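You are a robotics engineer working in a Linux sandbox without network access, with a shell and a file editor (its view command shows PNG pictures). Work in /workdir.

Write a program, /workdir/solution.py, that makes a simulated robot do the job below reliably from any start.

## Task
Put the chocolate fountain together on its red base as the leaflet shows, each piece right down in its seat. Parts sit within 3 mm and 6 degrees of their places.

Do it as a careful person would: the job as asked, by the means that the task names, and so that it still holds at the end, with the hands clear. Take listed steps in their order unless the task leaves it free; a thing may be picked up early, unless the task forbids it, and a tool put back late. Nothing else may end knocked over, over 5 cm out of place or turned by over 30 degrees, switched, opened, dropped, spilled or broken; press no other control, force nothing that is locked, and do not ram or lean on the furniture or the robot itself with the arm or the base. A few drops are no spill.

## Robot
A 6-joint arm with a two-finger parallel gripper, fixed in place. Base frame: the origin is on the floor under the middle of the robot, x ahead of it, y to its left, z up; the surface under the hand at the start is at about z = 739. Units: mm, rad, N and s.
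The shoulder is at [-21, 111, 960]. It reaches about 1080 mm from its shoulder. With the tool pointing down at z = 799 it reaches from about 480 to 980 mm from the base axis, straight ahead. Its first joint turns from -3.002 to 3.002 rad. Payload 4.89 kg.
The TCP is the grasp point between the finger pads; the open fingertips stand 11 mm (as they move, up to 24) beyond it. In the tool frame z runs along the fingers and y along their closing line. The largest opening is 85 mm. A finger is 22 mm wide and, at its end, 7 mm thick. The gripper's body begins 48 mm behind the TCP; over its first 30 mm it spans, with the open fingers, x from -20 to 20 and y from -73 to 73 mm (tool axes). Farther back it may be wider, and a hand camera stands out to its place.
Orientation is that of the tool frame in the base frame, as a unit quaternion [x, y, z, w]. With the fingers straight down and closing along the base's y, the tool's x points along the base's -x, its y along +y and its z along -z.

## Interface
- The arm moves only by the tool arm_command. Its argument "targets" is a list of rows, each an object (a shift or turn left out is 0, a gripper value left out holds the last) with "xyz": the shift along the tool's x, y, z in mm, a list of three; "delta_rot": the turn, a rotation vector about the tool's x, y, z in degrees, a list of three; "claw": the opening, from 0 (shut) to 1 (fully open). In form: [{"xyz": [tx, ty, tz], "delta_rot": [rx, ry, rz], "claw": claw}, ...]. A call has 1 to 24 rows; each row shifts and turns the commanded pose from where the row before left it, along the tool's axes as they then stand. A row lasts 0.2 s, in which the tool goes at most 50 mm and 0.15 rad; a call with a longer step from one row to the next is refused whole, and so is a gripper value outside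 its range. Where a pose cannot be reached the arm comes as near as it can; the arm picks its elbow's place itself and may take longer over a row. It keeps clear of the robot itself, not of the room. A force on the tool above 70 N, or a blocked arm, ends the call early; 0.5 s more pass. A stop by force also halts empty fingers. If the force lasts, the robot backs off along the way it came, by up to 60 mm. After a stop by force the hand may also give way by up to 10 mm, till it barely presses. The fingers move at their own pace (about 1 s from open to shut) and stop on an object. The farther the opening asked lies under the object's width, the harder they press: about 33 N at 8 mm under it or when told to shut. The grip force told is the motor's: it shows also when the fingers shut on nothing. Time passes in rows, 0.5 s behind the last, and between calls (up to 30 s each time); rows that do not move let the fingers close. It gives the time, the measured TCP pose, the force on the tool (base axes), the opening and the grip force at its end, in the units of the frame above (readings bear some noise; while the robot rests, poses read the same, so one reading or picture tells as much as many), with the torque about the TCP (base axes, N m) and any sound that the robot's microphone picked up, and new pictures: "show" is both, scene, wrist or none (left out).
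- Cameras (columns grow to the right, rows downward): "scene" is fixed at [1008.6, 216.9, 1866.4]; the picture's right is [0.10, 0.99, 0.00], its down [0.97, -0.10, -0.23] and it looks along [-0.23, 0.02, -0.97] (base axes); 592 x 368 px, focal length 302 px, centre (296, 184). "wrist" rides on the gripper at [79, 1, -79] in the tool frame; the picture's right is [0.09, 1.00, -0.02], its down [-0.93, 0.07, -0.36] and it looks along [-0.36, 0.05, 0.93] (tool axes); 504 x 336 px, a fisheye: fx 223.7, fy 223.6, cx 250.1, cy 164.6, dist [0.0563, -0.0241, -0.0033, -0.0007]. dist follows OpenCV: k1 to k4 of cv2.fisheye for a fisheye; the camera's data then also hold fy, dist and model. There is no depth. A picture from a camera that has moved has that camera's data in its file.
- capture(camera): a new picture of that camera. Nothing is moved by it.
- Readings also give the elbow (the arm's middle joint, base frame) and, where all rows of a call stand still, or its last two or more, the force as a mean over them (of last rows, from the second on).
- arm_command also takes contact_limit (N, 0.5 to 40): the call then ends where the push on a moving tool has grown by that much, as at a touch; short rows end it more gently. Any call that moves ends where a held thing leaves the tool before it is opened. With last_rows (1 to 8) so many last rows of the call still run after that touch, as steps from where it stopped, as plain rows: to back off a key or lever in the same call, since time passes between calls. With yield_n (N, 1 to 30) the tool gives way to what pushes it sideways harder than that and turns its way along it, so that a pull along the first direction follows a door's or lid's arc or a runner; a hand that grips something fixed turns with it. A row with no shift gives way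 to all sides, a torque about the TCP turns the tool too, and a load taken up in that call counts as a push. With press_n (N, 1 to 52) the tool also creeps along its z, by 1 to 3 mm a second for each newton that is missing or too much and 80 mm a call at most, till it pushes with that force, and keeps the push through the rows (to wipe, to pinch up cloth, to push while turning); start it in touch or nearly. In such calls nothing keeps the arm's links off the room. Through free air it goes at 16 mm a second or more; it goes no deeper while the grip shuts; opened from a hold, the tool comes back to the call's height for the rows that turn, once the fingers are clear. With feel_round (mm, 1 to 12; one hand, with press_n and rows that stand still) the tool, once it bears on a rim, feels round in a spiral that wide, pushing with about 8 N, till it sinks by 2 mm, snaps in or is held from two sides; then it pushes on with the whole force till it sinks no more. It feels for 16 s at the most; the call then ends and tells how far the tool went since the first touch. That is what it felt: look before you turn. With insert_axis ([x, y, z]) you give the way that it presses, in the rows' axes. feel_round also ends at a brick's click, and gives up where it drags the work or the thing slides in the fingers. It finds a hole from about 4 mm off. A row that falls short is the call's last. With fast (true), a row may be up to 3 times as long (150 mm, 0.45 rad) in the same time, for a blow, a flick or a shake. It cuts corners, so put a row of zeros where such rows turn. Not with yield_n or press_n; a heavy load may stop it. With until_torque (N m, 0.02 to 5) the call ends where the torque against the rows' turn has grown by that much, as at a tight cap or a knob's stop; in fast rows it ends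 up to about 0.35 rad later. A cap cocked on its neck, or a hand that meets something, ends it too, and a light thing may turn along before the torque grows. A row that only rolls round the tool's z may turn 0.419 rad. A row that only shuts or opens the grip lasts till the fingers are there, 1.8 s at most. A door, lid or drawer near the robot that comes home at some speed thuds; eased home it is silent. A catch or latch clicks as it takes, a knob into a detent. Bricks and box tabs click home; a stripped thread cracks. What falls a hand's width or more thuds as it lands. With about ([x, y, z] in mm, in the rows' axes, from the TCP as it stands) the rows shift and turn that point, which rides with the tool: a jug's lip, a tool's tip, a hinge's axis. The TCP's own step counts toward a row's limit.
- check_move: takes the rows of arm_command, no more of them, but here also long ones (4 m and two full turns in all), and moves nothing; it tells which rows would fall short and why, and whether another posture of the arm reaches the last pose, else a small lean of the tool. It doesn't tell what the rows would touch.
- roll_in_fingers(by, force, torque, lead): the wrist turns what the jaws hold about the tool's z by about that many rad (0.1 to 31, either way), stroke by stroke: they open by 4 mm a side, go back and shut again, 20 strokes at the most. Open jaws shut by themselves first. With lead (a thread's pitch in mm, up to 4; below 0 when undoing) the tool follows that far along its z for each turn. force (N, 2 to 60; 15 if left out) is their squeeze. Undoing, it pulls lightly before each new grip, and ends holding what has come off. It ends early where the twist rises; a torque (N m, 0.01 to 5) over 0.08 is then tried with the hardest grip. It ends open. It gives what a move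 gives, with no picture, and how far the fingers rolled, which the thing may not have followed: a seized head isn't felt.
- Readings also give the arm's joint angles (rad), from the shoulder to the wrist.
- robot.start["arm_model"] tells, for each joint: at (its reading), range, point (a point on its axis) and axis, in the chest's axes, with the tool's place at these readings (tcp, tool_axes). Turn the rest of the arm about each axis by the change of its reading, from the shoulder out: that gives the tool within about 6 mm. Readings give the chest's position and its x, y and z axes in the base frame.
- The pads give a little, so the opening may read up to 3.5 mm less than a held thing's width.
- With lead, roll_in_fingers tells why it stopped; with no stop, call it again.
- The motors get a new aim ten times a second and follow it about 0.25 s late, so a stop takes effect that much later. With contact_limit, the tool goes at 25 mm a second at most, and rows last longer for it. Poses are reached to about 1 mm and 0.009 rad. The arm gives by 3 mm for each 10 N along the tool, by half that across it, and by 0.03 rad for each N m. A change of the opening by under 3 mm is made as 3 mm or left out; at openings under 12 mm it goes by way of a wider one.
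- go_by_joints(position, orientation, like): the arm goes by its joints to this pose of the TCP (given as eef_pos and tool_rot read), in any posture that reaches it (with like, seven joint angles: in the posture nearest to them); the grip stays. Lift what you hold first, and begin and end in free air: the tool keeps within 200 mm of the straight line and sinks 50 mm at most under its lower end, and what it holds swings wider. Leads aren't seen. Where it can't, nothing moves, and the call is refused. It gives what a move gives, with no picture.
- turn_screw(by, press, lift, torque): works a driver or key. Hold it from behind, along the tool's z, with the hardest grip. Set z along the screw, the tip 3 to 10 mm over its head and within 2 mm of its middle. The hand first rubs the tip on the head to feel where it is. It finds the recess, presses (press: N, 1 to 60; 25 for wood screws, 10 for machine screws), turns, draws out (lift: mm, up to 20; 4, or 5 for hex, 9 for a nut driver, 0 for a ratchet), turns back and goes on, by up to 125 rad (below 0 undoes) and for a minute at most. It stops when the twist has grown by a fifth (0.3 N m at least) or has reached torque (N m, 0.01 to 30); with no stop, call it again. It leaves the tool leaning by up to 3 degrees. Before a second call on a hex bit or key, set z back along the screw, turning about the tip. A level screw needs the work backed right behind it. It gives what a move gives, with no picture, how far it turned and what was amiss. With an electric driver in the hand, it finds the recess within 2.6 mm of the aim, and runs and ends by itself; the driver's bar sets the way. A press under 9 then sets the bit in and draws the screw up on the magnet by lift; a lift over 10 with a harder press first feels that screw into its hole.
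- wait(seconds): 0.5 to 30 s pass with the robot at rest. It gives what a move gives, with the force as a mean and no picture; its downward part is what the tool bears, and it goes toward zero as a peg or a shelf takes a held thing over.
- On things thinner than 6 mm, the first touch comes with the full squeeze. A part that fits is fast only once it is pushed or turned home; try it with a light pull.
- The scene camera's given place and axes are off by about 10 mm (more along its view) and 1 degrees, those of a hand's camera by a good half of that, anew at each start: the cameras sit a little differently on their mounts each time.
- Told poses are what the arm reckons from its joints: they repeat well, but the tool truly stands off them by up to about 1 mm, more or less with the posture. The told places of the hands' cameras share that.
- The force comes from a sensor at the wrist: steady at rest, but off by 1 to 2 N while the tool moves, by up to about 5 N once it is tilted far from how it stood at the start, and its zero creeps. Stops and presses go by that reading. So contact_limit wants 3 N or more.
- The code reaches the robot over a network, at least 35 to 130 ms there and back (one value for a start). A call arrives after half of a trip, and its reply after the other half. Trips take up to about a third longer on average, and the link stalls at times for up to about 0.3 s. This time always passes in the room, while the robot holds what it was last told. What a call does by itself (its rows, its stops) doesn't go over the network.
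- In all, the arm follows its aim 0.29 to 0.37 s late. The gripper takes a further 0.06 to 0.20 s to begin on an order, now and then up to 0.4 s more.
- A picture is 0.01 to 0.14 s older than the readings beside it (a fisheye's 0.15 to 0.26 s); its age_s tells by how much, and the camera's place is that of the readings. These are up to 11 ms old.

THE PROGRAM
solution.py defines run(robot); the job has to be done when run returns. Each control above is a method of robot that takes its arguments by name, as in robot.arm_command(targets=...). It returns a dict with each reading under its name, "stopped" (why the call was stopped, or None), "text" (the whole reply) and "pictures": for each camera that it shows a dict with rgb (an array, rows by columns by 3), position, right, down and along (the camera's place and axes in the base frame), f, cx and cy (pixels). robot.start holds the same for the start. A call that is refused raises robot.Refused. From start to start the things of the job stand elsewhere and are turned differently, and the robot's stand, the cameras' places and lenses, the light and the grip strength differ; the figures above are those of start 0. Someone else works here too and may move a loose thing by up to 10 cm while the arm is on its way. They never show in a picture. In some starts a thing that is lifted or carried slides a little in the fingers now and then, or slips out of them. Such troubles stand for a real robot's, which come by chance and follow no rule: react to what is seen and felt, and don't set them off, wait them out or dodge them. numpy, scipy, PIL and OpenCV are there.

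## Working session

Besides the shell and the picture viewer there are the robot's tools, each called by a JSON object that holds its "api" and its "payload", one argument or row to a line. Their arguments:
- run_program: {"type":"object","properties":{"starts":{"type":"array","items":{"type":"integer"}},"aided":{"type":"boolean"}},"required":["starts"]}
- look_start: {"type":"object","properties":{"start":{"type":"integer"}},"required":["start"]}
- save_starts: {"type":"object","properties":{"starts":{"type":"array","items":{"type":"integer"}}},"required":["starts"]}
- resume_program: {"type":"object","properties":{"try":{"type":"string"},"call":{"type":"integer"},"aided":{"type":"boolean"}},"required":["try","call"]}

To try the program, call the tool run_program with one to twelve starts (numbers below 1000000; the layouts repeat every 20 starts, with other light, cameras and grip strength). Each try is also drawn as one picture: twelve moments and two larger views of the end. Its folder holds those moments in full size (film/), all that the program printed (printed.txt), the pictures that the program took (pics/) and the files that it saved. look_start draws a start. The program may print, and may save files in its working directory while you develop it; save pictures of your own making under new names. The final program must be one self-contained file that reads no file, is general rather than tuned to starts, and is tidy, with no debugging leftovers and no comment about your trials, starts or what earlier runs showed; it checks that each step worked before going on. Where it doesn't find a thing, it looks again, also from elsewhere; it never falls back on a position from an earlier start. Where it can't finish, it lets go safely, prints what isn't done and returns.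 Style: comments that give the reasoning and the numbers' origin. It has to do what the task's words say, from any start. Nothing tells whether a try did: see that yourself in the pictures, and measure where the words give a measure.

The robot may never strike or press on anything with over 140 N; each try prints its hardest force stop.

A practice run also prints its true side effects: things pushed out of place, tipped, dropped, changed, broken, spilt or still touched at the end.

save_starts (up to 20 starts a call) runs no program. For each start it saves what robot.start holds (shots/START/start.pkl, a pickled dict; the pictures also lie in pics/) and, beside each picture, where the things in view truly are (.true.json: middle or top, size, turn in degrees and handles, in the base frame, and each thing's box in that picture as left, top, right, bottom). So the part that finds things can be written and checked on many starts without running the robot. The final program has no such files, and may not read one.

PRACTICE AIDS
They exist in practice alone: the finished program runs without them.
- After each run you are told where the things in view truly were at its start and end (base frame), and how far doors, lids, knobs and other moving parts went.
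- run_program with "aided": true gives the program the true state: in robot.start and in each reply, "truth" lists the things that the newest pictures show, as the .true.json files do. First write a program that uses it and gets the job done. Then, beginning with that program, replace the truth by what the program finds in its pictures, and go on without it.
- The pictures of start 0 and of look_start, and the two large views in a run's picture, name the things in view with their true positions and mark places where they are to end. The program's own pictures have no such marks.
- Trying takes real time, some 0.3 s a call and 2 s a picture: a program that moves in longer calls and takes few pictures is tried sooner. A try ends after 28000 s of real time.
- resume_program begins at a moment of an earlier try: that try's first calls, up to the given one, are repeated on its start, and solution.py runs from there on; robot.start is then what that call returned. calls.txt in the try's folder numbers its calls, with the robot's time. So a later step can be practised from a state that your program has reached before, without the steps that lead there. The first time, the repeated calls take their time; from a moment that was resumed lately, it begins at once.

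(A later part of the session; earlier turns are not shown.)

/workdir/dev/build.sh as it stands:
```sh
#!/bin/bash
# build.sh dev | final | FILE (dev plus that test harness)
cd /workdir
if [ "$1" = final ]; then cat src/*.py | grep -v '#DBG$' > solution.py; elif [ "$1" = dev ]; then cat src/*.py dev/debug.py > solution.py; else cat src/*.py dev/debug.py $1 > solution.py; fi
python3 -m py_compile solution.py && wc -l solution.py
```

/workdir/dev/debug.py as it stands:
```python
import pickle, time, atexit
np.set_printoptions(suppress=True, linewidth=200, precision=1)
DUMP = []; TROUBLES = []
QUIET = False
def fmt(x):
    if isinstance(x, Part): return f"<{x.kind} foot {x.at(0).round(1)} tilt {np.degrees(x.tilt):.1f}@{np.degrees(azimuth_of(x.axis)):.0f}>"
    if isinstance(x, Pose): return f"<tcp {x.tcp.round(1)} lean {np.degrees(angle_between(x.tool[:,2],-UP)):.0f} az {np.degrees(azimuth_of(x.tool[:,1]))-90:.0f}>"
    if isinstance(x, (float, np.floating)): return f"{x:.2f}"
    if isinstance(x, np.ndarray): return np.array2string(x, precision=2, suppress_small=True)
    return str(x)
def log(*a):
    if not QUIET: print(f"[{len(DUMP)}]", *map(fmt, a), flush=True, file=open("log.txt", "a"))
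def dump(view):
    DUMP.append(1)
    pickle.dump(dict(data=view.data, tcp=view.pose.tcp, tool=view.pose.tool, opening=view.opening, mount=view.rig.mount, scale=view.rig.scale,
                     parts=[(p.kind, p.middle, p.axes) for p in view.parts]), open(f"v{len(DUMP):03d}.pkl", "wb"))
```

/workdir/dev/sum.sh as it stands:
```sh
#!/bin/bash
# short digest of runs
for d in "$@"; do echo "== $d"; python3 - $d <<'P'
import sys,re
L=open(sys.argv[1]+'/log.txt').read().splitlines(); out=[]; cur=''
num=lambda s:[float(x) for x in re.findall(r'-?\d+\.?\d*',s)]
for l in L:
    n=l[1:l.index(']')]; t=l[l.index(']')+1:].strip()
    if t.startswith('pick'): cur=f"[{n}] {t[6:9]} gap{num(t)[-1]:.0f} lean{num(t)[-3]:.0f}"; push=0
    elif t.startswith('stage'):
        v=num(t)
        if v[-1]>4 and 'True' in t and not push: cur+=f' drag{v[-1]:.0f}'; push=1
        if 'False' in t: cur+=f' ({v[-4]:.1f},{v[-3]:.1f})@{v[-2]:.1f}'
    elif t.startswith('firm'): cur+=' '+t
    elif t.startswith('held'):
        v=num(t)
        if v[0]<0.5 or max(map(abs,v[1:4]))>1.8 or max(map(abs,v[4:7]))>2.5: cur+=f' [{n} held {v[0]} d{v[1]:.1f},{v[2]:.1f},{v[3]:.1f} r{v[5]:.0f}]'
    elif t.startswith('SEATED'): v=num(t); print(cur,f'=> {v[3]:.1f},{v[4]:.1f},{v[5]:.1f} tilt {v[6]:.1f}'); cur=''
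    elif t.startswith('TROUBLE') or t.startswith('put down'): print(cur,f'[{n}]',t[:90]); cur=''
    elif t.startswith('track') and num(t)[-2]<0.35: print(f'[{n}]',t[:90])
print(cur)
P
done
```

```bash
cd /workdir && dev/sum.sh runs/029*; grep -h "HARNESS" runs/029*/log.txt | tr '\n' ' '; dev/build.sh dev
```

```text
== runs/029_start10208
[12] bas gap60 lean25 (-0.3,-0.1)@0.7 => -0.2,-0.0,0.7 tilt 0.2
[24] col gap24 lean35 [29] put down <tcp [ 730.4 -164.1  778.2] lean 36 az -30> <column piece foot [ 716.9 -156.4  76
[33] aug gap34 lean42 [37 held 0.55 d35.7,-0.4,41.8 r-2] [37] TROUBLE the auger has slid down to its end
 [37] put down <tcp [574.  273.  928.1] lean 40 az -30> <auger foot [575.5 272.9 743.9] tilt 0.0
[49] aug gap48 lean42 [53 held 0.6 d31.3,-1.1,34.1 r-1] [53] TROUBLE the auger has slid down to its end
 [53] put down <tcp [574.  230.1 919.6] lean 41 az 60> <auger foot [575.5 232.9 743.9] tilt 0.0@
[65] aug gap37 lean43 [69 held 0.61 d24.3,0.5,27.1 r-1] [69] TROUBLE the auger has slid down to its end
 [69] put down <tcp [612.8 267.9 910.2] lean 41 az 60> <auger foot [615.5 272.9 743.9] tilt 0.0@
[81] aug gap37 lean43 [85 held 0.6 d15.2,-0.4,17.5 r-0] (-0.3,0.2)@-1.0 => -1.4,0.0,-0.9 tilt 0.6
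[93] col gap21 lean42 drag10 (0.2,0.2)@-0.3 => -0.1,0.1,-0.5 tilt 0.6

== runs/029_start12250
[12] bas gap37 lean25 (-0.2,-0.5)@-0.3 => 0.5,-0.1,-0.3 tilt 0.2
[24] aug gap33 lean42 [28 held 0.67 d33.1,-0.0,36.0 r-2] [28] TROUBLE the auger has slid down to its end
 [28] put down <tcp [582.5 298.2 934. ] lean 40 az 60> <auger foot [583.1 299.5 759.6] tilt 0.0@
[40] aug gap34 lean43 [44 held 0.62 d19.4,0.4,20.2 r-1] [46 held 0.73 d11.8,-0.0,12.0 r1] [46] TROUBLE the auger has slid down to its end
 [46] put down <tcp [ 657.4 -177.1  929.6] lean 42 az -30> <auger foot [ 663.1 -180.5  759.6] ti
[58] aug gap46 lean43 [62 held 0.71 d28.5,0.5,30.2 r-1] [62] TROUBLE the auger has slid down to its end
 [62] put down <tcp [ 737.6 -177.3  927.4] lean 42 az -30> <auger foot [ 743.1 -180.5  759.6] ti
[74] aug gap57 lean43 [78 held 0.72 d14.6,-0.1,15.7 r0] (-0.7,0.5)@-1.1 => -1.4,0.5,-1.6 tilt 1.3
[86] col gap33 lean43 drag19 (0.1,0.2)@-0.6 => -1.3,-0.3,-0.3 tilt 1.8

== runs/029_start15313
[12] bas gap36 lean25 (-0.2,-0.1)@0.7 => -0.0,-0.1,0.6 tilt 0.1
[24] aug gap31 lean42 [28 held 0.72 d33.6,-0.8,37.7 r-2] [28] TROUBLE the auger has slid down to its end
 [28] put down <tcp [635.6 144.4 928.7] lean 40 az 60> <auger foot [635.3 145.2 753.7] tilt 0.0@
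[40] aug gap50 lean43 [44 held 0.68 d28.4,-0.5,32.6 r-2] [44] TROUBLE the auger has slid down to its end
 [44] put down <tcp [632.1 102.5 921.7] lean 40 az 30> <auger foot [635.3 105.2 753.7] tilt 0.0@
[56] aug gap41 lean43 [60 held 0.67 d28.0,-0.3,32.2 r-1] [60] TROUBLE the auger has slid down to its end
 [60] put down <tcp [589.4  61.4 920.4] lean 42 az 30> <auger foot [595.3  65.2 753.7] tilt 0.0@
[72] aug gap38 lean43 [76 held 0.58 d17.8,0.8,15.8 r-0] (0.4,-0.4)@12.4 firm -2.26 => -0.7,-0.0,-1.6 tilt 0.8
[84] col gap34 lean40 (-1.0,-0.1)@147.3 drag18 (-0.5,-0.0)@-0.3 => 0.8,0.2,-0.7 tilt 1.0

== runs/029_start16334
[12] bas gap52 lean26 (-0.0,0.5)@0.8 => -0.5,0.4,1.1 tilt 0.0
[24] aug gap25 lean13 [28 held 0.55 d12.2,0.0,48.7 r-1] [28] TROUBLE the auger has slid down to its end
 [28] put down <tcp [712.9 144.9 929.6] lean 11 az 0> <auger foot [710.3 145.6 755. ] tilt 0.0@4
[40] aug gap30 lean43 [44 held 0.55 d30.2,-0.8,34.7 r-1] [44] TROUBLE the auger has slid down to its end
 [44] put down <tcp [663.7 144.8 925.2] lean 41 az 0> <auger foot [670.3 145.6 755. ] tilt 0.0@1
[56] aug gap60 lean42 [60 held 0.58 d26.1,0.1,27.0 r-1] [60] TROUBLE the auger has slid down to its end
 [60] put down <tcp [745.2 225.3 916.4] lean 42 az -0> <auger foot [750.3 225.6 755. ] tilt 0.0@
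[72] aug gap59 lean42 [76 held 0.65 d12.2,0.3,11.8 r1] (-0.4,0.6)@0.7 => -1.0,0.6,0.6 tilt 0.3
[84] col gap35 lean44 drag12 (0.2,0.5)@-0.5 => 0.5,0.1,-0.9 tilt 1.0

[36] HARNESS slide 53.08 [52] HARNESS slide 46.51 [68] HARNESS slide 36.20 [84] HARNESS slide 21.83 [27] HARNESS slide 49.02 [43] HARNESS slide 44.79 [61] HARNESS slide 40.60 [77] HARNESS slide 21.33 [27] HARNESS slide 50.37 [43] HARNESS slide 42.40 [59] HARNESS slide 40.57 [75] HARNESS slide 22.48 [27] HARNESS slide 53.53 [43] HARNESS slide 44.86 [59] HARNESS slide 38.68 [75] HARNESS slide 18.77 1626 solution.py
```

{"api": "run_program", "payload": {
  "starts": [17355,18376,19397,20418,21439,22440,23461,24482]
}}

```text
start 17355: the program ran to its end; ended at 1000 s after 696 calls; force stops 0; side effects: none; picture: runs/030_start17355/film.png
truly, at the start (base frame, mm): fountain motor base middle [811.0, 173.0, 790.0], turned 81.0 degrees; fountain basin middle [753.0, -234.0, 767.0], turned 82.0 degrees; fountain auger middle [660.0, 119.0, 834.0], turned 8.0 degrees; column piece middle [830.0, 28.0, 769.0], turned 108.0 degrees; large fountain tier middle [629.0, 416.0, 766.0], turned 124.0 degrees; column piece middle [737.0, 527.0, 769.0], turned -37.0 degrees; medium fountain tier middle [826.0, 440.0, 766.0], turned -137.0 degrees; column piece middle [894.0, -50.0, 769.0], turned -142.0 degrees; small fountain tier middle [667.0, -40.0, 766.0], turned -176.0 degrees; fountain crown middle [902.0, -296.0, 763.0], turned -92.0 degrees; chocolate fountain leaflet middle [437.0, 324.0, 868.0], turned 96.0 degrees
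truly, at the end (base frame, mm): fountain motor base middle [811.0, 173.0, 790.0], turned 81.0 degrees; fountain basin middle [811.0, 173.0, 826.0], turned 128.0 degrees; large fountain tier middle [811.0, 173.0, 869.0], turned 6.0 degrees; medium fountain tier middle [811.0, 172.0, 923.0], turned -140.0 degrees; column piece middle [811.0, 172.0, 953.0], turned -97.0 degrees; small fountain tier middle [811.0, 173.0, 976.0], turned -69.0 degrees; fountain crown middle [810.0, 173.0, 1001.0], turned 0.0 degrees; teal parts board middle [754.0, 114.0, 749.0], turned 96.0 degrees; chocolate fountain leaflet middle [437.0, 324.0, 868.0], turned 96.0 degrees
Trouble: the auger has slid down to its end.
Trouble: the auger slipped out of the fingers.
Trouble: the large tier slipped out of the fingers.
Trouble: the crown slipped out of the fingers.
Trouble: the crown slipped out of the fingers.
The fountain is put together; each piece was felt and seen to sit in its seat.

start 18376: the program ran to its end; ended at 772 s after 501 calls; force stops 0; side effects: none; picture: runs/030_start18376/film.png
truly, at the start (base frame, mm): fountain motor base middle [713.0, 115.0, 793.0], turned 179.0 degrees; fountain basin middle [609.0, -348.0, 772.0], turned -164.0 degrees; fountain auger middle [536.0, 30.0, 835.0], turned -166.0 degrees; column piece middle [708.0, -117.0, 774.0], turned -19.0 degrees; large fountain tier middle [610.0, 423.0, 771.0], turned 156.0 degrees; column piece middle [785.0, 477.0, 762.0], turned -20.0 degrees; medium fountain tier middle [846.0, 307.0, 760.0], turned -85.0 degrees; column piece middle [759.0, -157.0, 774.0], turned 144.0 degrees; small fountain tier middle [587.0, -189.0, 771.0], turned 156.0 degrees; fountain crown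 middle [794.0, -346.0, 757.0], turned 165.0 degrees; teal t-shirt middle [378.0, -173.0, 775.0], its own corners (two of the hem, then the upper outer ends) [[352.0, -162.0, 776.0], [372.0, -207.0, 743.0], [404.0, -113.0, 743.0], [424.0, -286.0, 743.0]], the middle of its top edge [426.0, -197.0, 743.0], 18% lying open; teal parts board middle [649.0, 29.0, 755.0], turned 88.0 degrees
truly, at the end (base frame, mm): fountain motor base middle [712.0, 115.0, 793.0], turned 179.0 degrees; fountain basin middle [713.0, 115.0, 828.0], turned -108.0 degrees; large fountain tier middle [712.0, 115.0, 868.0], turned 51.0 degrees; medium fountain tier middle [713.0, 115.0, 919.0], turned -38.0 degrees; column piece middle [712.0, 115.0, 948.0], turned -149.0 degrees; small fountain tier middle [712.0, 115.0, 969.0], turned -99.0 degrees; fountain crown middle [712.0, 115.0, 993.0], turned -146.0 degrees; teal parts board middle [649.0, 29.0, 755.0], turned 88.0 degrees; chocolate fountain leaflet middle [392.0, 370.0, 875.0], turned 90.0 degrees
Trouble: the large tier slipped out of the fingers.
The fountain is put together; each piece was felt and seen to sit in its seat.

start 19397: the program ran to its end; ended at 862 s after 573 calls; force stops 0; side effects: none; picture: runs/030_start19397/film.png
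truly, at the start (base frame, mm): fountain motor base middle [815.0, 235.0, 799.0], turned -49.0 degrees; fountain basin middle [744.0, -73.0, 776.0], turned -23.0 degrees; fountain auger middle [650.0, 218.0, 843.0], turned 132.0 degrees; column piece middle [812.0, 86.0, 778.0], turned 175.0 degrees; large fountain tier middle [629.0, 553.0, 775.0], turned 117.0 degrees; column piece middle [763.0, 570.0, 778.0], turned 77.0 degrees; medium fountain tier middle [867.0, 662.0, 770.0], turned 87.0 degrees; column piece middle [903.0, -49.0, 778.0], turned -146.0 degrees; small fountain tier middle [656.0, 73.0, 775.0], turned -145.0 degrees; fountain crown middle [962.0, -200.0, 761.0], turned 70.0 degrees; chocolate fountain leaflet middle [435.0, 542.0, 878.0], turned 98.0 degrees; teal t-shirt middle [495.0, -4.0, 778.0], its own corners (two of the hem, then the upper outer ends) [[468.0, 4.0, 778.0], [494.0, -38.0, 746.0], [513.0, 60.0, 746.0], [556.0, -110.0, 746.0]], the middle of its top edge [546.0, -21.0, 746.0], 18% lying open; teal parts board middle [746.0, 213.0, 758.0], turned 96.0 degrees
truly, at the end (base frame, mm): fountain motor base middle [815.0, 235.0, 799.0], turned -49.0 degrees; fountain basin middle [815.0, 235.0, 835.0], turned 14.0 degrees; large fountain tier middle [815.0, 235.0, 878.0], turned 29.0 degrees; medium fountain tier middle [815.0, 235.0, 931.0], turned 83.0 degrees; column piece middle [815.0, 235.0, 962.0], turned -142.0 degrees; small fountain tier middle [815.0, 235.0, 985.0], turned -30.0 degrees; fountain crown middle [814.0, 235.0, 1010.0], turned 92.0 degrees; teal parts board middle [746.0, 213.0, 758.0], turned 96.0 degrees; teal t-shirt middle [495.0, -4.0, 778.0], its own corners (two of the hem, then the upper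 outer ends) [[468.0, 4.0, 778.0], [494.0, -38.0, 746.0], [513.0, 60.0, 746.0], [556.0, -110.0, 746.0]], the middle of its top edge [546.0, -21.0, 746.0], 18% lying open; chocolate fountain leaflet middle [440.0, 544.0, 878.0], turned 99.0 degrees
Trouble: the medium tier slipped out of the fingers.
Trouble: the crown slipped out of the fingers.
The fountain is put together; each piece was felt and seen to sit in its seat.

start 20418: the program ran to its end; ended at 772 s after 542 calls; force stops 0; side effects: none; picture: runs/030_start20418/film.png
truly, at the start (base frame, mm): fountain motor base middle [661.0, 344.0, 785.0], turned 156.0 degrees; fountain basin middle [633.0, 23.0, 762.0], turned -84.0 degrees; fountain auger middle [512.0, 320.0, 828.0], turned 82.0 degrees; column piece middle [739.0, 173.0, 764.0], turned -161.0 degrees; large fountain tier middle [468.0, 634.0, 761.0], turned 12.0 degrees; column piece middle [628.0, 757.0, 764.0], turned 84.0 degrees; medium fountain tier middle [688.0, 549.0, 761.0], turned -110.0 degrees; column piece middle [786.0, 74.0, 764.0], turned -85.0 degrees; small fountain tier middle [559.0, 184.0, 761.0], turned 178.0 degrees; fountain crown middle [872.0, -65.0, 747.0], turned -105.0 degrees; chocolate fountain leaflet middle [267.0, 558.0, 864.0], turned 102.0 degrees
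truly, at the end (base frame, mm): fountain motor base middle [661.0, 344.0, 785.0], turned 156.0 degrees; fountain basin middle [660.0, 343.0, 821.0], turned -44.0 degrees; large fountain tier middle [661.0, 343.0, 863.0], turned -74.0 degrees; medium fountain tier middle [660.0, 343.0, 916.0], turned -19.0 degrees; column piece middle [660.0, 343.0, 946.0], turned -48.0 degrees; small fountain tier middle [661.0, 343.0, 969.0], turned -164.0 degrees; fountain crown middle [661.0, 343.0, 993.0], turned -86.0 degrees; teal parts board middle [607.0, 328.0, 744.0], turned 104.0 degrees; chocolate fountain leaflet middle [267.0, 558.0, 864.0], turned 102.0 degrees; teal t-shirt middle [400.0, 56.0, 764.0], its own corners (two of the hem, then the upper outer ends) [[372.0, 59.0, 765.0], [404.0, 22.0, 732.0], [408.0, 121.0, 732.0], [476.0, -39.0, 732.0]], the middle of its top edge [453.0, 47.0, 733.0], 18% lying open
Trouble: the medium tier slipped out of the fingers.
Trouble: the crown slipped out of the fingers.
The fountain is put together; each piece was felt and seen to sit in its seat.

start 21439: the program ran to its end; ended at 655 s after 445 calls; force stops 0; side effects: none; picture: runs/030_start21439/film.png
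truly, at the start (base frame, mm): fountain motor base middle [735.0, 129.0, 790.0], turned 107.0 degrees; fountain basin middle [638.0, -167.0, 769.0], turned 41.0 degrees; fountain auger middle [570.0, 102.0, 832.0], turned 159.0 degrees; column piece middle [740.0, -72.0, 771.0], turned 89.0 degrees; large fountain tier middle [581.0, 334.0, 768.0], turned -95.0 degrees; column piece middle [803.0, 577.0, 759.0], turned 169.0 degrees; medium fountain tier middle [782.0, 303.0, 768.0], turned 68.0 degrees; column piece middle [872.0, -143.0, 759.0], turned -157.0 degrees; small fountain tier middle [582.0, -28.0, 768.0], turned 116.0 degrees; fountain crown middle [872.0, -13.0, 754.0], turned 67.0 degrees; chocolate fountain leaflet middle [380.0, 472.0, 872.0], turned 92.0 degrees
truly, at the end (base frame, mm): fountain motor base middle [735.0, 130.0, 790.0], turned 107.0 degrees; fountain basin middle [735.0, 130.0, 824.0], turned 37.0 degrees; large fountain tier middle [735.0, 130.0, 864.0], turned -148.0 degrees; medium fountain tier middle [734.0, 130.0, 915.0], turned 115.0 degrees; column piece middle [734.0, 130.0, 943.0], turned -122.0 degrees; small fountain tier middle [734.0, 129.0, 965.0], turned -5.0 degrees; fountain crown middle [734.0, 130.0, 988.0], turned 49.0 degrees; teal parts board middle [677.0, 115.0, 752.0], turned 91.0 degrees; teal t-shirt middle [417.0, -85.0, 772.0], its own corners (two of the hem, then the upper outer ends) [[390.0, -75.0, 773.0], [414.0, -119.0, 740.0], [439.0, -22.0, 740.0], [472.0, -194.0, 740.0]], the middle of its top edge [467.0, -104.0, 741.0], 18% lying open; chocolate fountain leaflet middle [380.0, 472.0, 872.0], turned 92.0 degrees
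The fountain is put together; each piece was felt and seen to sit in its seat.

start 22440: the program ran to its end; ended at 670 s after 443 calls; force stops 0; side effects: none; picture: runs/030_start22440/film.png
truly, at the start (base frame, mm): fountain motor base middle [770.0, 209.0, 790.0], turned -177.0 degrees; fountain basin middle [682.0, -114.0, 769.0], turned 31.0 degrees; fountain auger middle [601.0, 177.0, 833.0], turned 19.0 degrees; column piece middle [734.0, 62.0, 771.0], turned 12.0 degrees; large fountain tier middle [602.0, 426.0, 768.0], turned -30.0 degrees; column piece middle [822.0, 545.0, 771.0], turned 36.0 degrees; medium fountain tier middle [917.0, 377.0, 757.0], turned -24.0 degrees; column piece middle [811.0, -167.0, 771.0], turned -106.0 degrees; small fountain tier middle [620.0, 240.0, 768.0], turned 123.0 degrees; fountain crown middle [823.0, 8.0, 765.0], turned -6.0 degrees; chocolate fountain leaflet middle [446.0, 471.0, 872.0], turned 89.0 degrees
truly, at the end (base frame, mm): fountain motor base middle [770.0, 209.0, 790.0], turned -177.0 degrees; fountain basin middle [771.0, 209.0, 825.0], turned 59.0 degrees; large fountain tier middle [770.0, 209.0, 865.0], turned -114.0 degrees; medium fountain tier middle [770.0, 209.0, 916.0], turned 28.0 degrees; column piece middle [770.0, 209.0, 946.0], turned -93.0 degrees; small fountain tier middle [770.0, 209.0, 967.0], turned 117.0 degrees; fountain crown middle [770.0, 209.0, 991.0], turned -34.0 degrees; teal parts board middle [710.0, 153.0, 752.0], turned 90.0 degrees; chocolate fountain leaflet middle [446.0, 471.0, 872.0], turned 89.0 degrees; teal t-shirt middle [446.0, -43.0, 772.0], its own corners (two of the hem, then the upper outer ends) [[420.0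, -33.0, 773.0], [442.0, -78.0, 740.0], [471.0, 18.0, 740.0], [496.0, -155.0, 740.0]], the middle of its top edge [495.0, -65.0, 741.0], 18% lying open
The fountain is put together; each piece was felt and seen to sit in its seat.

start 23461: the program ran to its end; ended at 858 s after 577 calls; force stops 0; side effects: none; picture: runs/030_start23461/film.png
truly, at the start (base frame, mm): fountain motor base middle [754.0, 208.0, 796.0], turned -164.0 degrees; fountain basin middle [666.0, -197.0, 774.0], turned 28.0 degrees; fountain auger middle [581.0, 118.0, 839.0], turned 78.0 degrees; column piece middle [729.0, 26.0, 776.0], turned -145.0 degrees; large fountain tier middle [603.0, 415.0, 773.0], turned 118.0 degrees; column piece middle [871.0, 479.0, 764.0], turned -118.0 degrees; medium fountain tier middle [831.0, 328.0, 773.0], turned 63.0 degrees; column piece middle [794.0, -85.0, 776.0], turned 136.0 degrees; small fountain tier middle [588.0, -22.0, 773.0], turned -28.0 degrees; fountain crown middle [806.0, -253.0, 770.0], turned -116.0 degrees; teal parts board middle [696.0, 107.0, 756.0], turned 89.0 degrees; chocolate fountain leaflet middle [427.0, 467.0, 875.0], turned 86.0 degrees; teal t-shirt middle [424.0, -100.0, 776.0], its own corners (two of the hem, then the upper outer ends) [[398.0, -89.0, 776.0], [419.0, -134.0, 744.0], [449.0, -39.0, 744.0], [472.0, -212.0, 744.0]], the middle of its top edge [472.0, -122.0, 744.0], 18% lying open
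truly, at the end (base frame, mm): fountain motor base middle [754.0, 208.0, 796.0], turned -164.0 degrees; fountain basin middle [753.0, 207.0, 832.0], turned 79.0 degrees; large fountain tier middle [754.0, 207.0, 874.0], turned 32.0 degrees; medium fountain tier middle [754.0, 207.0, 926.0], turned 150.0 degrees; column piece middle [754.0, 207.0, 956.0], turned 118.0 degrees; small fountain tier middle [754.0, 207.0, 979.0], turned 84.0 degrees; fountain crown middle [753.0, 207.0, 1003.0], turned -56.0 degrees; teal parts board middle [696.0, 107.0, 756.0], turned 89.0 degrees; chocolate fountain leaflet middle [427.0, 467.0, 875.0], turned 86.0 degrees
truly, parts that move: heated airer key slides from 0 (shut) to 2 (open) mm: -0 at the start, -0 to -0 on the way, -0 at the end
Trouble: the column piece slipped out of the fingers.
Trouble: the crown slipped out of the fingers.
The fountain is put together; each piece was felt and seen to sit in its seat.

start 24482: the program ran to its end; ended at 654 s after 453 calls; force stops 0; side effects: none; picture: runs/030_start24482/film.png
truly, at the start (base frame, mm): fountain motor base middle [804.0, 48.0, 800.0], turned 67.0 degrees; fountain basin middle [689.0, -329.0, 778.0], turned 180.0 degrees; fountain auger middle [645.0, 78.0, 842.0], turned -12.0 degrees; column piece middle [758.0, -143.0, 780.0], turned -178.0 degrees; large fountain tier middle [719.0, 218.0, 777.0], turned 36.0 degrees; column piece middle [960.0, 440.0, 769.0], turned -128.0 degrees; medium fountain tier middle [886.0, 276.0, 777.0], turned 22.0 degrees; column piece middle [879.0, -256.0, 769.0], turned -119.0 degrees; small fountain tier middle [618.0, -194.0, 777.0], turned -145.0 degrees; fountain crown middle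 [881.0, -167.0, 763.0], turned -102.0 degrees; chocolate fountain leaflet middle [545.0, 403.0, 881.0], turned 75.0 degrees
truly, at the end (base frame, mm): fountain motor base middle [804.0, 48.0, 800.0], turned 67.0 degrees; fountain basin middle [805.0, 48.0, 835.0], turned -149.0 degrees; large fountain tier middle [804.0, 48.0, 876.0], turned 126.0 degrees; medium fountain tier middle [804.0, 48.0, 927.0], turned 22.0 degrees; column piece middle [804.0, 48.0, 956.0], turned -159.0 degrees; small fountain tier middle [805.0, 48.0, 978.0], turned -17.0 degrees; fountain crown middle [805.0, 48.0, 1002.0], turned -71.0 degrees; teal parts board middle [748.0, 41.0, 761.0], turned 79.0 degrees; chocolate fountain leaflet middle [545.0, 403.0, 881.0], turned 75.0 degrees; teal t-shirt middle [444.0, -115.0, 781.0], its own corners (two of the hem, then the upper outer ends) [[420.0, -100.0, 782.0], [433.0, -148.0, 749.0], [480.0, -59.0, 749.0], [471.0, -234.0, 749.0]], the middle of its top edge [488.0, -145.0, 750.0], 18% lying open
The fountain is put together; each piece was felt and seen to sit in its seat.
```

```bash
cd /workdir && ls runs | tail -9 && dev/sum.sh runs/030* | cut -c1-170
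```

```text
029_start16334
030_start17355
030_start18376
030_start19397
030_start20418
030_start21439
030_start22440
030_start23461
030_start24482
== runs/030_start17355
[12] bas gap35 lean26 (-0.1,0.5)@1.3 => -0.2,0.2,1.0 tilt 0.1
[24] aug gap41 lean42 [29 held 0.69 d29.0,0.2,31.2 r-2] [29] TROUBLE the auger has slid down to its end
 [29] put down <tcp [788.4 -86.4 920.1] lean 41 az -30> <auger foot [790.9 -87.3 748.2] tilt 0.0
[41] aug gap60 lean43 [45] TROUBLE the auger slipped out of the fingers
[54] aug gap60 lean42 (-0.6,0.5)@-0.8 => -2.0,-0.7,-1.1 tilt 2.0
[66] col gap34 lean44 drag17 (-0.3,0.1)@-1.0 [77 held 0.7 d-0.6,-0.3,-2.1 r-6] => 0.7,0.0,0.0 tilt 3.1
[80] lar gap45 lean42 [85] TROUBLE the large tier slipped out of the fingers
[94] lar gap43 lean42 (0.5,0.3)@-0.1 => -0.2,-0.0,0.3 tilt 0.3
[108] col gap27 lean33 drag12 (-0.7,-0.2)@-0.1 => -1.1,-0.0,0.3 tilt 0.6
[122] med gap45 lean42 (0.2,-0.5)@0.4 => -0.1,-0.3,0.3 tilt 0.3
[136] col gap33 lean38 drag15 (-0.8,-0.1)@0.2 => 0.5,0.1,0.2 tilt 1.8
[150] sma gap44 lean41 (-0.2,0.5)@0.8 => 0.1,0.3,1.0 tilt 0.3
[164] cro gap58 lean39 [168] TROUBLE the crown slipped out of the fingers
[177] cro gap60 lean38 [182] TROUBLE the crown slipped out of the fingers
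[191] cro gap27 lean8 [195 held 0.43 d0.1,0.1,0.1 r0] (-1.3,0.1)@-0.6 => -0.5,0.0,-0.1 tilt 0.8

== runs/030_start18376
[12] bas gap35 lean26 (0.2,0.6)@0.8 => -0.2,0.5,0.7 tilt 0.0
[24] aug gap33 lean42 (0.3,0.3)@-0.7 => -1.5,-0.0,0.8 tilt 0.5
[36] col gap54 lean43 drag17 (0.3,-0.5)@-0.6 => 1.2,-0.1,-0.6 tilt 0.7
[50] lar gap37 lean41 [55] TROUBLE the large tier slipped out of the fingers
[64] lar gap33 lean41 (-0.2,-0.0)@0.5 => -0.3,-0.2,0.7 tilt 0.2
[78] col gap29 lean36 drag12 (-0.0,-0.0)@-0.0 => -0.4,-0.1,-0.6 tilt 1.4
[92] med gap38 lean42 (-0.9,-0.4)@0.3 => -1.2,-0.2,0.4 tilt 0.6
[106] col gap43 lean39 drag13 (-0.1,-0.5)@-0.4 => 1.6,-0.0,-0.5 tilt 1.1
[120] sma gap32 lean41 (-0.3,-0.1)@0.8 => 0.1,-0.3,0.9 tilt 0.6
[134] cro gap60 lean37 (0.1,0.3)@-0.3 => 0.3,0.1,-0.2 tilt 0.2

== runs/030_start19397
[12] bas gap37 lean25 (-0.1,0.3)@0.9 => -0.4,-0.1,1.0 tilt 0.1
[24] aug gap60 lean42 (0.0,0.8)@2.4 firm 2.32 [33 held 0.64 d3.4,0.1,-0.9 r1] => -0.9,0.6,0.6 tilt 0.1
[36] col gap31 lean44 drag11 (0.2,-0.0)@-0.3 => -1.0,-0.2,-0.4 tilt 1.0
[50] lar gap56 lean42 (-0.1,0.1)@0.5 => -0.2,-0.3,0.4 tilt 0.2
[64] col gap51 lean42 drag18 (-0.0,0.1)@-0.1 => -0.0,0.4,-0.3 tilt 1.0
[78] med gap3 lean42 [82] TROUBLE the medium tier slipped out of the fingers
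[91] med gap3 lean48 [96] put down <tcp [715.3 517.  800.8] lean 56 az -270> <medium tier foot [714.7 536.  756.8] t
[100] med gap32 lean42 (0.2,0.6)@0.3 => 0.2,0.3,0.3 tilt 0.4
[114] col gap35 lean42 drag14 (0.5,0.1)@-0.1 => -0.1,0.1,0.1 tilt 0.5
[128] sma gap27 lean34 (-0.2,-0.4)@0.8 => -0.6,-0.6,0.7 tilt 0.1
[142] cro gap60 lean40 [146] TROUBLE the crown slipped out of the fingers
[155] cro gap60 lean38 (-0.3,0.0)@-0.7 => -0.1,0.2,-0.4 tilt 0.2

== runs/030_start20418
[12] bas gap60 lean25 (-0.4,-0.1)@0.8 => -0.4,-0.2,0.5 tilt 0.1
[24] aug gap46 lean42 (-0.2,0.2)@-1.1 => -0.4,0.2,-1.1 tilt 0.8
[36] col gap29 lean43 drag14 (0.4,-0.1)@-0.5 => 2.2,1.0,-0.9 tilt 0.8
[50] lar gap54 lean42 [56 held 0.68 d0.6,0.5,2.0 r-1] (0.4,-0.5)@0.9 => 0.1,-0.4,0.8 tilt 0.4
[64] col gap31 lean42 drag13 (-0.3,-0.2)@-0.3 => -0.6,0.0,-0.2 tilt 1.8
[78] med gap44 lean42 [83] TROUBLE the medium tier slipped out of the fingers
[92] med gap30 lean41 (-0.9,-0.1)@-0.1 => -1.1,-0.1,0.4 tilt 0.5
[106] col gap60 lean43 drag9 (-0.5,0.4)@-0.2 => 0.6,0.2,-0.5 tilt 0.7
[120] sma gap60 lean42 (0.3,-0.0)@0.6 => 0.3,-0.2,0.8 tilt 1.4
[134] cro gap60 lean38 [138] TROUBLE the crown slipped out of the fingers
[147] cro gap60 lean40 (-0.2,0.1)@-0.4 => -0.8,-0.3,0.1 tilt 1.3

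== runs/030_start21439
[12] bas gap31 lean25 (-0.5,0.0)@0.9 => -0.2,0.1,0.9 tilt 0.1
[24] aug gap60 lean42 (-0.7,-0.0)@-0.8 => -0.2,-0.1,-1.1 tilt 0.2
[36] col gap60 lean38 drag14 (0.2,-0.3)@-0.5 => 0.7,0.0,-0.8 tilt 1.2
[50] lar gap35 lean42 (0.8,-0.6)@0.1 => 0.3,-0.3,0.3 tilt 0.3
[64] col gap57 lean43 drag12 (-0.2,0.2)@-0.1 => -0.2,0.4,-0.6 tilt 1.4
[78] med gap39 lean42 (-1.1,-0.1)@0.4 => -1.0,-0.3,0.3 tilt 0.2
[92] col gap32 lean39 drag14 (0.6,0.1)@0.0 => 0.1,0.0,-0.3 tilt 1.0
[106] sma gap32 lean43 (-0.2,0.0)@0.7 => -0.3,-0.3,0.8 tilt 0.6
[118] cro gap35 lean41 (0.0,0.6)@-0.1 => -0.4,0.4,-0.1 tilt 1.0

== runs/030_start22440
[12] bas gap35 lean25 (-0.1,0.1)@1.1 => -0.1,0.2,1.3 tilt 0.1
[24] aug gap48 lean42 (0.4,-0.0)@-0.8 => 0.5,-0.2,-0.8 tilt 0.2
[36] col gap41 lean39 drag18 (0.4,0.2)@-0.4 => -0.6,0.1,-0.7 tilt 1.4
[50] lar gap30 lean42 (0.1,-0.9)@0.8 => 0.1,-0.2,0.5 tilt 0.2
[64] col gap32 lean42 drag11 (0.1,-0.3)@-0.5 => -0.4,0.1,-0.6 tilt 1.3
[78] med gap16 lean42 (0.4,0.5)@0.4 => -0.2,0.1,0.4 tilt 0.6
[92] col gap45 lean43 drag13 (-0.2,-0.3)@-0.1 => 0.1,0.1,-0.1 tilt 0.9
[106] sma gap34 lean42 (-0.5,-0.6)@1.0 => -0.8,-0.3,0.9 tilt 0.4
[118] cro gap56 lean42 (-0.1,0.3)@-0.1 => 0.6,0.2,-0.5 tilt 0.5

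== runs/030_start23461
[12] bas gap36 lean25 [18 held 0.7 d1.9,-0.3,2.3 r0] (0.1,-0.1)@0.4 => -0.0,-0.2,0.3 tilt 0.2
[24] aug gap60 lean42 (0.3,0.5)@-0.8 => 0.5,0.5,-0.9 tilt 0.0
[36] col gap29 lean41 drag13 [45 held 0.76 d-3.1,-0.1,-2.9 r-1] (0.4,-0.2)@5.5 firm -0.67 => 0.9,0.1,-1.0 tilt 1.1
[50] lar gap42 lean42 (0.1,0.2)@0.8 => 0.0,-0.0,0.7 tilt 0.5
[64] col gap34 lean36 drag16 (0.1,-0.2)@-0.3 => -0.5,-0.0,-0.2 tilt 0.9
[78] med gap20 lean42 [84 held 0.71 d3.3,0.4,3.2 r-2] (0.1,-0.1)@0.5 => -0.2,-0.3,0.7 tilt 0.1
[92] col gap38 lean38 [96] TROUBLE the column piece slipped out of the fingers
[105] col gap36 lean41 drag14 (-0.3,-0.6)@-0.3 => 0.6,0.1,-0.4 tilt 1.3
[119] sma gap30 lean41 (-0.7,0.1)@1.1 => -0.8,-0.2,0.8 tilt 0.6
[133] cro gap36 lean38 [138] TROUBLE the crown slipped out of the fingers
[147] cro gap52 lean64 [152] put down <tcp [ 720.2 -180.   783.5] lean 41 az 30> <crown foot [ 720.2 -180.4  775. ] til
[156] cro gap60 lean33 (0.2,-0.1)@-0.4 => 0.3,-0.2,-0.3 tilt 0.5

== runs/030_start24482
[12] bas gap39 lean25 (-0.1,-0.3)@1.1 => -0.2,-0.1,1.0 tilt 0.1
[24] aug gap50 lean42 (0.2,0.3)@-0.1 => -0.3,-0.1,-1.1 tilt 0.4
[36] col gap14 lean43 drag11 (-0.1,0.1)@-0.1 [47 held 0.78 d2.0,0.3,-0.9 r1] => -0.6,0.8,-0.5 tilt 1.2
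[50] lar gap56 lean42 (0.5,0.1)@0.4 => 0.4,-0.4,0.4 tilt 0.3
[64] col gap49 lean42 drag15 (-0.3,-0.3)@-0.6 => -0.6,0.0,-0.1 tilt 0.5
[78] med gap30 lean42 (0.2,-0.4)@0.1 => -0.4,-0.3,0.5 tilt 0.3
[92] col gap29 lean42 drag17 (-0.0,0.2)@-0.4 => -0.2,0.2,-0.4 tilt 1.3
[106] sma gap31 lean42 (0.3,0.4)@0.7 => 0.0,0.1,0.6 tilt 1.1
[120] cro gap34 lean40 (0.0,-0.1)@-0.4 => 0.7,0.0,-0.4 tilt 1.1
```

{"api": "run_program", "payload": {
  "starts": [25503,26524,27545,28566,29587,30608,31629,32650]
}}

```text
start 25503: the program ran to its end; ended at 687 s after 450 calls; force stops 0; side effects: none; picture: runs/031_start25503/film.png
truly, at the start (base frame, mm): fountain motor base middle [806.0, -108.0, 798.0], turned -109.0 degrees; fountain basin middle [631.0, -406.0, 776.0], turned 36.0 degrees; fountain auger middle [652.0, -92.0, 840.0], turned -14.0 degrees; column piece middle [770.0, -224.0, 778.0], turned -91.0 degrees; large fountain tier middle [759.0, 227.0, 775.0], turned 164.0 degrees; column piece middle [917.0, 199.0, 778.0], turned -137.0 degrees; medium fountain tier middle [930.0, 55.0, 773.0], turned -15.0 degrees; column piece middle [880.0, -352.0, 767.0], turned -166.0 degrees; small fountain tier middle [620.0, -239.0, 775.0], turned 122.0 degrees; fountain crown middle [783.0, -575.0, 761.0], turned -31.0 degrees; chocolate fountain leaflet middle [537.0, 174.0, 879.0], turned 76.0 degrees; heated airer key middle [504.0, 715.0, 846.0], slid to -0.0 (shut 0.0, open 2.0)
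truly, at the end (base frame, mm): fountain motor base middle [805.0, -108.0, 798.0], turned -109.0 degrees; fountain basin middle [805.0, -108.0, 832.0], turned 89.0 degrees; large fountain tier middle [805.0, -108.0, 872.0], turned 77.0 degrees; medium fountain tier middle [805.0, -108.0, 923.0], turned 4.0 degrees; column piece middle [805.0, -108.0, 952.0], turned -136.0 degrees; small fountain tier middle [805.0, -108.0, 974.0], turned -57.0 degrees; fountain crown middle [805.0, -108.0, 998.0], turned 0.0 degrees; teal parts board middle [745.0, -125.0, 759.0], turned 78.0 degrees; chocolate fountain leaflet middle [537.0, 174.0, 879.0], turned 76.0 degrees; teal t-shirt middle [440.0, -287.0, 780.0], its own corners (two of the hem, then the upper outer ends) [[416.0, -271.0, 780.0], [428.0, -320.0, 748.0], [477.0, -233.0, 748.0], [464.0, -407.0, 748.0]], the middle of its top edge [483.0, -319.0, 748.0], 18% lying open
truly, parts that move: heated airer key slides from 0 (shut) to 2 (open) mm: -0 at the start, -0 to -0 on the way, -0 at the end
The fountain is put together; each piece was felt and seen to sit in its seat.

start 26524: the program ran to its end; ended at 738 s after 487 calls; force stops 0; side effects: none; picture: runs/031_start26524/film.png
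truly, at the start (base frame, mm): fountain motor base middle [670.0, -126.0, 792.0], turned 148.0 degrees; fountain basin middle [541.0, -418.0, 771.0], turned 125.0 degrees; fountain auger middle [531.0, -103.0, 834.0], turned 135.0 degrees; column piece middle [667.0, -279.0, 772.0], turned -99.0 degrees; large fountain tier middle [629.0, 105.0, 770.0], turned -19.0 degrees; column piece middle [869.0, 282.0, 759.0], turned 162.0 degrees; medium fountain tier middle [843.0, 48.0, 766.0], turned 153.0 degrees; column piece middle [746.0, -360.0, 761.0], turned 171.0 degrees; small fountain tier middle [522.0, -254.0, 770.0], turned 35.0 degrees; fountain crown middle [697.0, -579.0, 756.0], turned -61.0 degrees; teal parts board middle [635.0, -144.0, 753.0], turned 76.0 degrees; teal t-shirt middle [324.0, -285.0, 774.0], its own corners (two of the hem, then the upper outer ends) [[301.0, -269.0, 774.0], [312.0, -318.0, 742.0], [363.0, -232.0, 742.0], [347.0, -406.0, 742.0]], the middle of its top edge [367.0, -318.0, 742.0], 18% lying open
truly, at the end (base frame, mm): fountain motor base middle [670.0, -126.0, 792.0], turned 148.0 degrees; fountain basin middle [670.0, -126.0, 827.0], turned 151.0 degrees; large fountain tier middle [669.0, -126.0, 867.0], turned 65.0 degrees; medium fountain tier middle [669.0, -126.0, 918.0], turned 169.0 degrees; column piece middle [669.0, -126.0, 947.0], turned 143.0 degrees; small fountain tier middle [669.0, -126.0, 969.0], turned -82.0 degrees; fountain crown middle [669.0, -126.0, 993.0], turned -15.0 degrees; teal parts board middle [635.0, -144.0, 753.0], turned 76.0 degrees; chocolate fountain leaflet middle [453.0, 242.0, 873.0], turned 76.0 degrees; teal t-shirt middle [324.0, -285.0, 774.0], its own corners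 (two of the hem, then the upper outer ends) [[301.0, -269.0, 774.0], [312.0, -318.0, 742.0], [363.0, -232.0, 742.0], [347.0, -406.0, 742.0]], the middle of its top edge [367.0, -318.0, 742.0], 18% lying open
The fountain is put together; each piece was felt and seen to sit in its seat.

start 27545: the program ran to its end; ended at 720 s after 481 calls; force stops 0; side effects: none; picture: runs/031_start27545/film.png
truly, at the start (base frame, mm): fountain motor base middle [751.0, -104.0, 795.0], turned 88.0 degrees; fountain basin middle [649.0, -426.0, 773.0], turned 39.0 degrees; fountain auger middle [622.0, -56.0, 838.0], turned 131.0 degrees; column piece middle [766.0, -231.0, 775.0], turned 36.0 degrees; large fountain tier middle [743.0, 235.0, 772.0], turned -108.0 degrees; column piece middle [853.0, 269.0, 775.0], turned -144.0 degrees; medium fountain tier middle [952.0, 53.0, 761.0], turned -150.0 degrees; column piece middle [869.0, -287.0, 764.0], turned 142.0 degrees; small fountain tier middle [654.0, -227.0, 772.0], turned 30.0 degrees; fountain crown middle [883.0, -395.0, 758.0], turned -123.0 degrees; chocolate fountain leaflet middle [535.0, 227.0, 876.0], turned 79.0 degrees
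truly, at the end (base frame, mm): fountain motor base middle [751.0, -104.0, 795.0], turned 88.0 degrees; fountain basin middle [751.0, -105.0, 830.0], turned 103.0 degrees; large fountain tier middle [751.0, -104.0, 871.0], turned 164.0 degrees; medium fountain tier middle [751.0, -105.0, 923.0], turned -102.0 degrees; column piece middle [751.0, -105.0, 953.0], turned 172.0 degrees; small fountain tier middle [751.0, -105.0, 975.0], turned -48.0 degrees; fountain crown middle [750.0, -104.0, 999.0], turned -106.0 degrees; teal parts board middle [728.0, -95.0, 756.0], turned 77.0 degrees; chocolate fountain leaflet middle [535.0, 227.0, 876.0], turned 79.0 degrees; teal t-shirt middle [432.0, -240.0, 776.0], its own corners (two of the hem, then the upper outer ends) [[409.0, -224.0, 776.0], [420.0, -273.0, 744.0], [470.0, -186.0, 744.0], [456.0, -360.0, 744.0]], the middle of its top edge [475.0, -272.0, 744.0], 18% lying open
Trouble: the column piece does not lie as it was seen before.
The fountain is put together; each piece was felt and seen to sit in its seat.

start 28566: the program ran to its end; ended at 648 s after 445 calls; force stops 0; side effects: none; picture: runs/031_start28566/film.png
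truly, at the start (base frame, mm): fountain motor base middle [820.0, 104.0, 785.0], turned -16.0 degrees; fountain basin middle [670.0, -253.0, 764.0], turned -93.0 degrees; fountain auger middle [619.0, 25.0, 827.0], turned 80.0 degrees; column piece middle [763.0, -113.0, 765.0], turned -59.0 degrees; large fountain tier middle [665.0, 307.0, 763.0], turned 78.0 degrees; column piece middle [880.0, 412.0, 765.0], turned -115.0 degrees; medium fountain tier middle [872.0, 288.0, 763.0], turned 78.0 degrees; column piece middle [916.0, -222.0, 754.0], turned -58.0 degrees; small fountain tier middle [624.0, -98.0, 763.0], turned 145.0 degrees; fountain crown middle [866.0, -130.0, 749.0], turned -19.0 degrees; chocolate fountain leaflet middle [476.0, 385.0, 866.0], turned 90.0 degrees; teal parts board middle [731.0, 31.0, 746.0], turned 86.0 degrees
truly, at the end (base frame, mm): fountain motor base middle [820.0, 104.0, 785.0], turned -16.0 degrees; fountain basin middle [819.0, 104.0, 820.0], turned -18.0 degrees; large fountain tier middle [819.0, 104.0, 860.0], turned -2.0 degrees; medium fountain tier middle [819.0, 103.0, 910.0], turned 112.0 degrees; column piece middle [819.0, 103.0, 939.0], turned -81.0 degrees; small fountain tier middle [819.0, 103.0, 961.0], turned -107.0 degrees; fountain crown middle [819.0, 104.0, 985.0], turned 26.0 degrees; teal parts board middle [731.0, 31.0, 746.0], turned 86.0 degrees; chocolate fountain leaflet middle [476.0, 385.0, 866.0], turned 90.0 degrees
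The fountain is put together; each piece was felt and seen to sit in its seat.

start 29587: the program ran to its end; ended at 677 s after 453 calls; force stops 0; side effects: none; picture: runs/031_start29587/film.png
truly, at the start (base frame, mm): fountain motor base middle [743.0, 106.0, 798.0], turned 104.0 degrees; fountain basin middle [621.0, -266.0, 776.0], turned -151.0 degrees; fountain auger middle [551.0, 64.0, 842.0], turned 90.0 degrees; column piece middle [776.0, -113.0, 778.0], turned -40.0 degrees; large fountain tier middle [568.0, 343.0, 775.0], turned 76.0 degrees; column piece middle [843.0, 414.0, 766.0], turned 160.0 degrees; medium fountain tier middle [828.0, 291.0, 770.0], turned -141.0 degrees; column piece middle [806.0, -257.0, 767.0], turned 3.0 degrees; small fountain tier middle [574.0, -83.0, 775.0], turned 150.0 degrees; fountain crown middle [864.0, -178.0, 760.0], turned -118.0 degrees; chocolate fountain leaflet middle [386.0, 409.0, 877.0], turned 89.0 degrees
truly, at the end (base frame, mm): fountain motor base middle [743.0, 106.0, 798.0], turned 104.0 degrees; fountain basin middle [743.0, 106.0, 834.0], turned -103.0 degrees; large fountain tier middle [742.0, 106.0, 876.0], turned -9.0 degrees; medium fountain tier middle [743.0, 106.0, 929.0], turned -123.0 degrees; column piece middle [743.0, 106.0, 960.0], turned 45.0 degrees; small fountain tier middle [744.0, 106.0, 982.0], turned -102.0 degrees; fountain crown middle [743.0, 106.0, 1007.0], turned -82.0 degrees; teal parts board middle [653.0, 63.0, 758.0], turned 90.0 degrees; chocolate fountain leaflet middle [386.0, 409.0, 877.0], turned 89.0 degrees
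The fountain is put together; each piece was felt and seen to sit in its seat.

start 30608: the program ran to its end; ended at 781 s after 535 calls; force stops 0; side effects: none; picture: runs/031_start30608/film.png
truly, at the start (base frame, mm): fountain motor base middle [716.0, 134.0, 786.0], turned -150.0 degrees; fountain basin middle [616.0, -223.0, 764.0], turned 134.0 degrees; fountain auger middle [574.0, 61.0, 831.0], turned -154.0 degrees; column piece middle [691.0, -43.0, 766.0], turned -40.0 degrees; large fountain tier middle [612.0, 438.0, 763.0], turned -41.0 degrees; column piece middle [898.0, 480.0, 751.0], turned -91.0 degrees; medium fountain tier middle [758.0, 356.0, 763.0], turned -169.0 degrees; column piece middle [840.0, -174.0, 754.0], turned 81.0 degrees; small fountain tier middle [588.0, -59.0, 763.0], turned 3.0 degrees; fountain crown middle [775.0, -71.0, 760.0], turned 75.0 degrees; chocolate fountain leaflet middle [402.0, 396.0, 865.0], turned 84.0 degrees
truly, at the end (base frame, mm): fountain motor base middle [716.0, 133.0, 786.0], turned -150.0 degrees; fountain basin middle [716.0, 133.0, 823.0], turned -179.0 degrees; large fountain tier middle [716.0, 133.0, 866.0], turned -114.0 degrees; medium fountain tier middle [716.0, 133.0, 920.0], turned -110.0 degrees; column piece middle [715.0, 133.0, 951.0], turned 56.0 degrees; small fountain tier middle [716.0, 132.0, 974.0], turned 64.0 degrees; fountain crown middle [716.0, 132.0, 999.0], turned 53.0 degrees; teal parts board middle [662.0, 73.0, 745.0], turned 88.0 degrees; chocolate fountain leaflet middle [402.0, 396.0, 865.0], turned 84.0 degrees; teal t-shirt middle [387.0, -129.0, 765.0], its own corners (two of the hem, then the upper outer ends) [[361.0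, -118.0, 765.0], [381.0, -163.0, 733.0], [414.0, -68.0, 733.0], [433.0, -242.0, 733.0]], the middle of its top edge [435.0, -152.0, 733.0], 18% lying open
Trouble: the medium tier slipped out of the fingers.
The fountain is put together; each piece was felt and seen to sit in its seat.

start 31629: the program ran to its end; ended at 738 s after 489 calls; force stops 0; side effects: none; picture: runs/031_start31629/film.png
truly, at the start (base frame, mm): fountain motor base middle [659.0, 293.0, 799.0], turned 83.0 degrees; fountain basin middle [671.0, -100.0, 777.0], turned 138.0 degrees; fountain auger middle [518.0, 248.0, 843.0], turned 97.0 degrees; column piece middle [692.0, 135.0, 779.0], turned 9.0 degrees; large fountain tier middle [464.0, 577.0, 776.0], turned 123.0 degrees; column piece middle [645.0, 644.0, 779.0], turned -26.0 degrees; medium fountain tier middle [742.0, 512.0, 771.0], turned 179.0 degrees; column piece middle [831.0, 51.0, 767.0], turned -27.0 degrees; small fountain tier middle [591.0, 39.0, 776.0], turned -19.0 degrees; fountain crown middle [849.0, -41.0, 762.0], turned -151.0 degrees; teal t-shirt middle [408.0, 5.0, 779.0], its own corners (two of the hem, then the upper outer ends) [[379.0, 10.0, 780.0], [411.0, -29.0, 747.0], [418.0, 71.0, 747.0], [481.0, -92.0, 747.0]], the middle of its top edge [460.0, -5.0, 748.0], 18% lying open
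truly, at the end (base frame, mm): fountain motor base middle [659.0, 293.0, 799.0], turned 83.0 degrees; fountain basin middle [659.0, 293.0, 835.0], turned -152.0 degrees; large fountain tier middle [659.0, 293.0, 877.0], turned 52.0 degrees; medium fountain tier middle [659.0, 292.0, 929.0], turned -135.0 degrees; column piece middle [659.0, 292.0, 959.0], turned 23.0 degrees; small fountain tier middle [659.0, 292.0, 982.0], turned 15.0 degrees; fountain crown middle [659.0, 292.0, 1006.0], turned -110.0 degrees; teal parts board middle [622.0, 255.0, 759.0], turned 104.0 degrees; teal t-shirt middle [408.0, 5.0, 779.0], its own corners (two of the hem, then the upper outer ends) [[379.0, 10.0, 780.0], [411.0, -29.0, 747.0], [418.0, 71.0, 747.0], [481.0, -92.0, 747.0]], the middle of its top edge [460.0, -5.0, 748.0], 18% lying open; chocolate fountain leaflet middle [268.0, 559.0, 879.0], turned 101.0 degrees
Trouble: the large tier does not lie as it was seen before.
The fountain is put together; each piece was felt and seen to sit in its seat.

start 32650: the program ran to its end; ended at 975 s after 636 calls; force stops 0; side effects: none; picture: runs/031_start32650/film.png
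truly, at the start (base frame, mm): fountain motor base middle [683.0, 160.0, 800.0], turned -62.0 degrees; fountain basin middle [674.0, -166.0, 778.0], turned -131.0 degrees; fountain auger middle [556.0, 145.0, 843.0], turned -77.0 degrees; column piece middle [795.0, 23.0, 780.0], turned -106.0 degrees; large fountain tier middle [556.0, 437.0, 777.0], turned -153.0 degrees; column piece middle [643.0, 533.0, 780.0], turned -89.0 degrees; medium fountain tier middle [730.0, 386.0, 777.0], turned 69.0 degrees; column piece middle [870.0, -26.0, 769.0], turned -11.0 degrees; small fountain tier middle [668.0, -26.0, 777.0], turned -96.0 degrees; fountain crown middle [863.0, -137.0, 763.0], turned 48.0 degrees; chocolate fountain leaflet middle [359.0, 473.0, 880.0], turned 98.0 degrees; teal parts board middle [665.0, 137.0, 761.0], turned 96.0 degrees
truly, at the end (base frame, mm): fountain motor base middle [683.0, 160.0, 800.0], turned -62.0 degrees; fountain basin middle [684.0, 160.0, 835.0], turned -68.0 degrees; large fountain tier middle [683.0, 159.0, 876.0], turned -77.0 degrees; medium fountain tier middle [683.0, 159.0, 928.0], turned 92.0 degrees; column piece middle [683.0, 159.0, 958.0], turned 179.0 degrees; small fountain tier middle [683.0, 159.0, 980.0], turned -125.0 degrees; fountain crown middle [683.0, 159.0, 1004.0], turned 87.0 degrees; teal parts board middle [665.0, 137.0, 761.0], turned 96.0 degrees; chocolate fountain leaflet middle [359.0, 473.0, 880.0], turned 98.0 degrees; teal t-shirt middle [415.0, -102.0, 781.0], its own corners (two of the hem, then the upper outer ends) [[387.0, -94.0, 781.0], [414.0, -136.0, 749.0], [432.0, -38.0, 749.0], [477.0, -207.0, 749.0]], the middle of its top edge [466.0, -118.0, 749.0], 18% lying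 open
Trouble: the large tier slipped out of the fingers.
Trouble: the column piece slipped out of the fingers.
Trouble: the column piece slipped out of the fingers.
Trouble: the column piece slipped out of the fingers.
The fountain is put together; each piece was felt and seen to sit in its seat.
```

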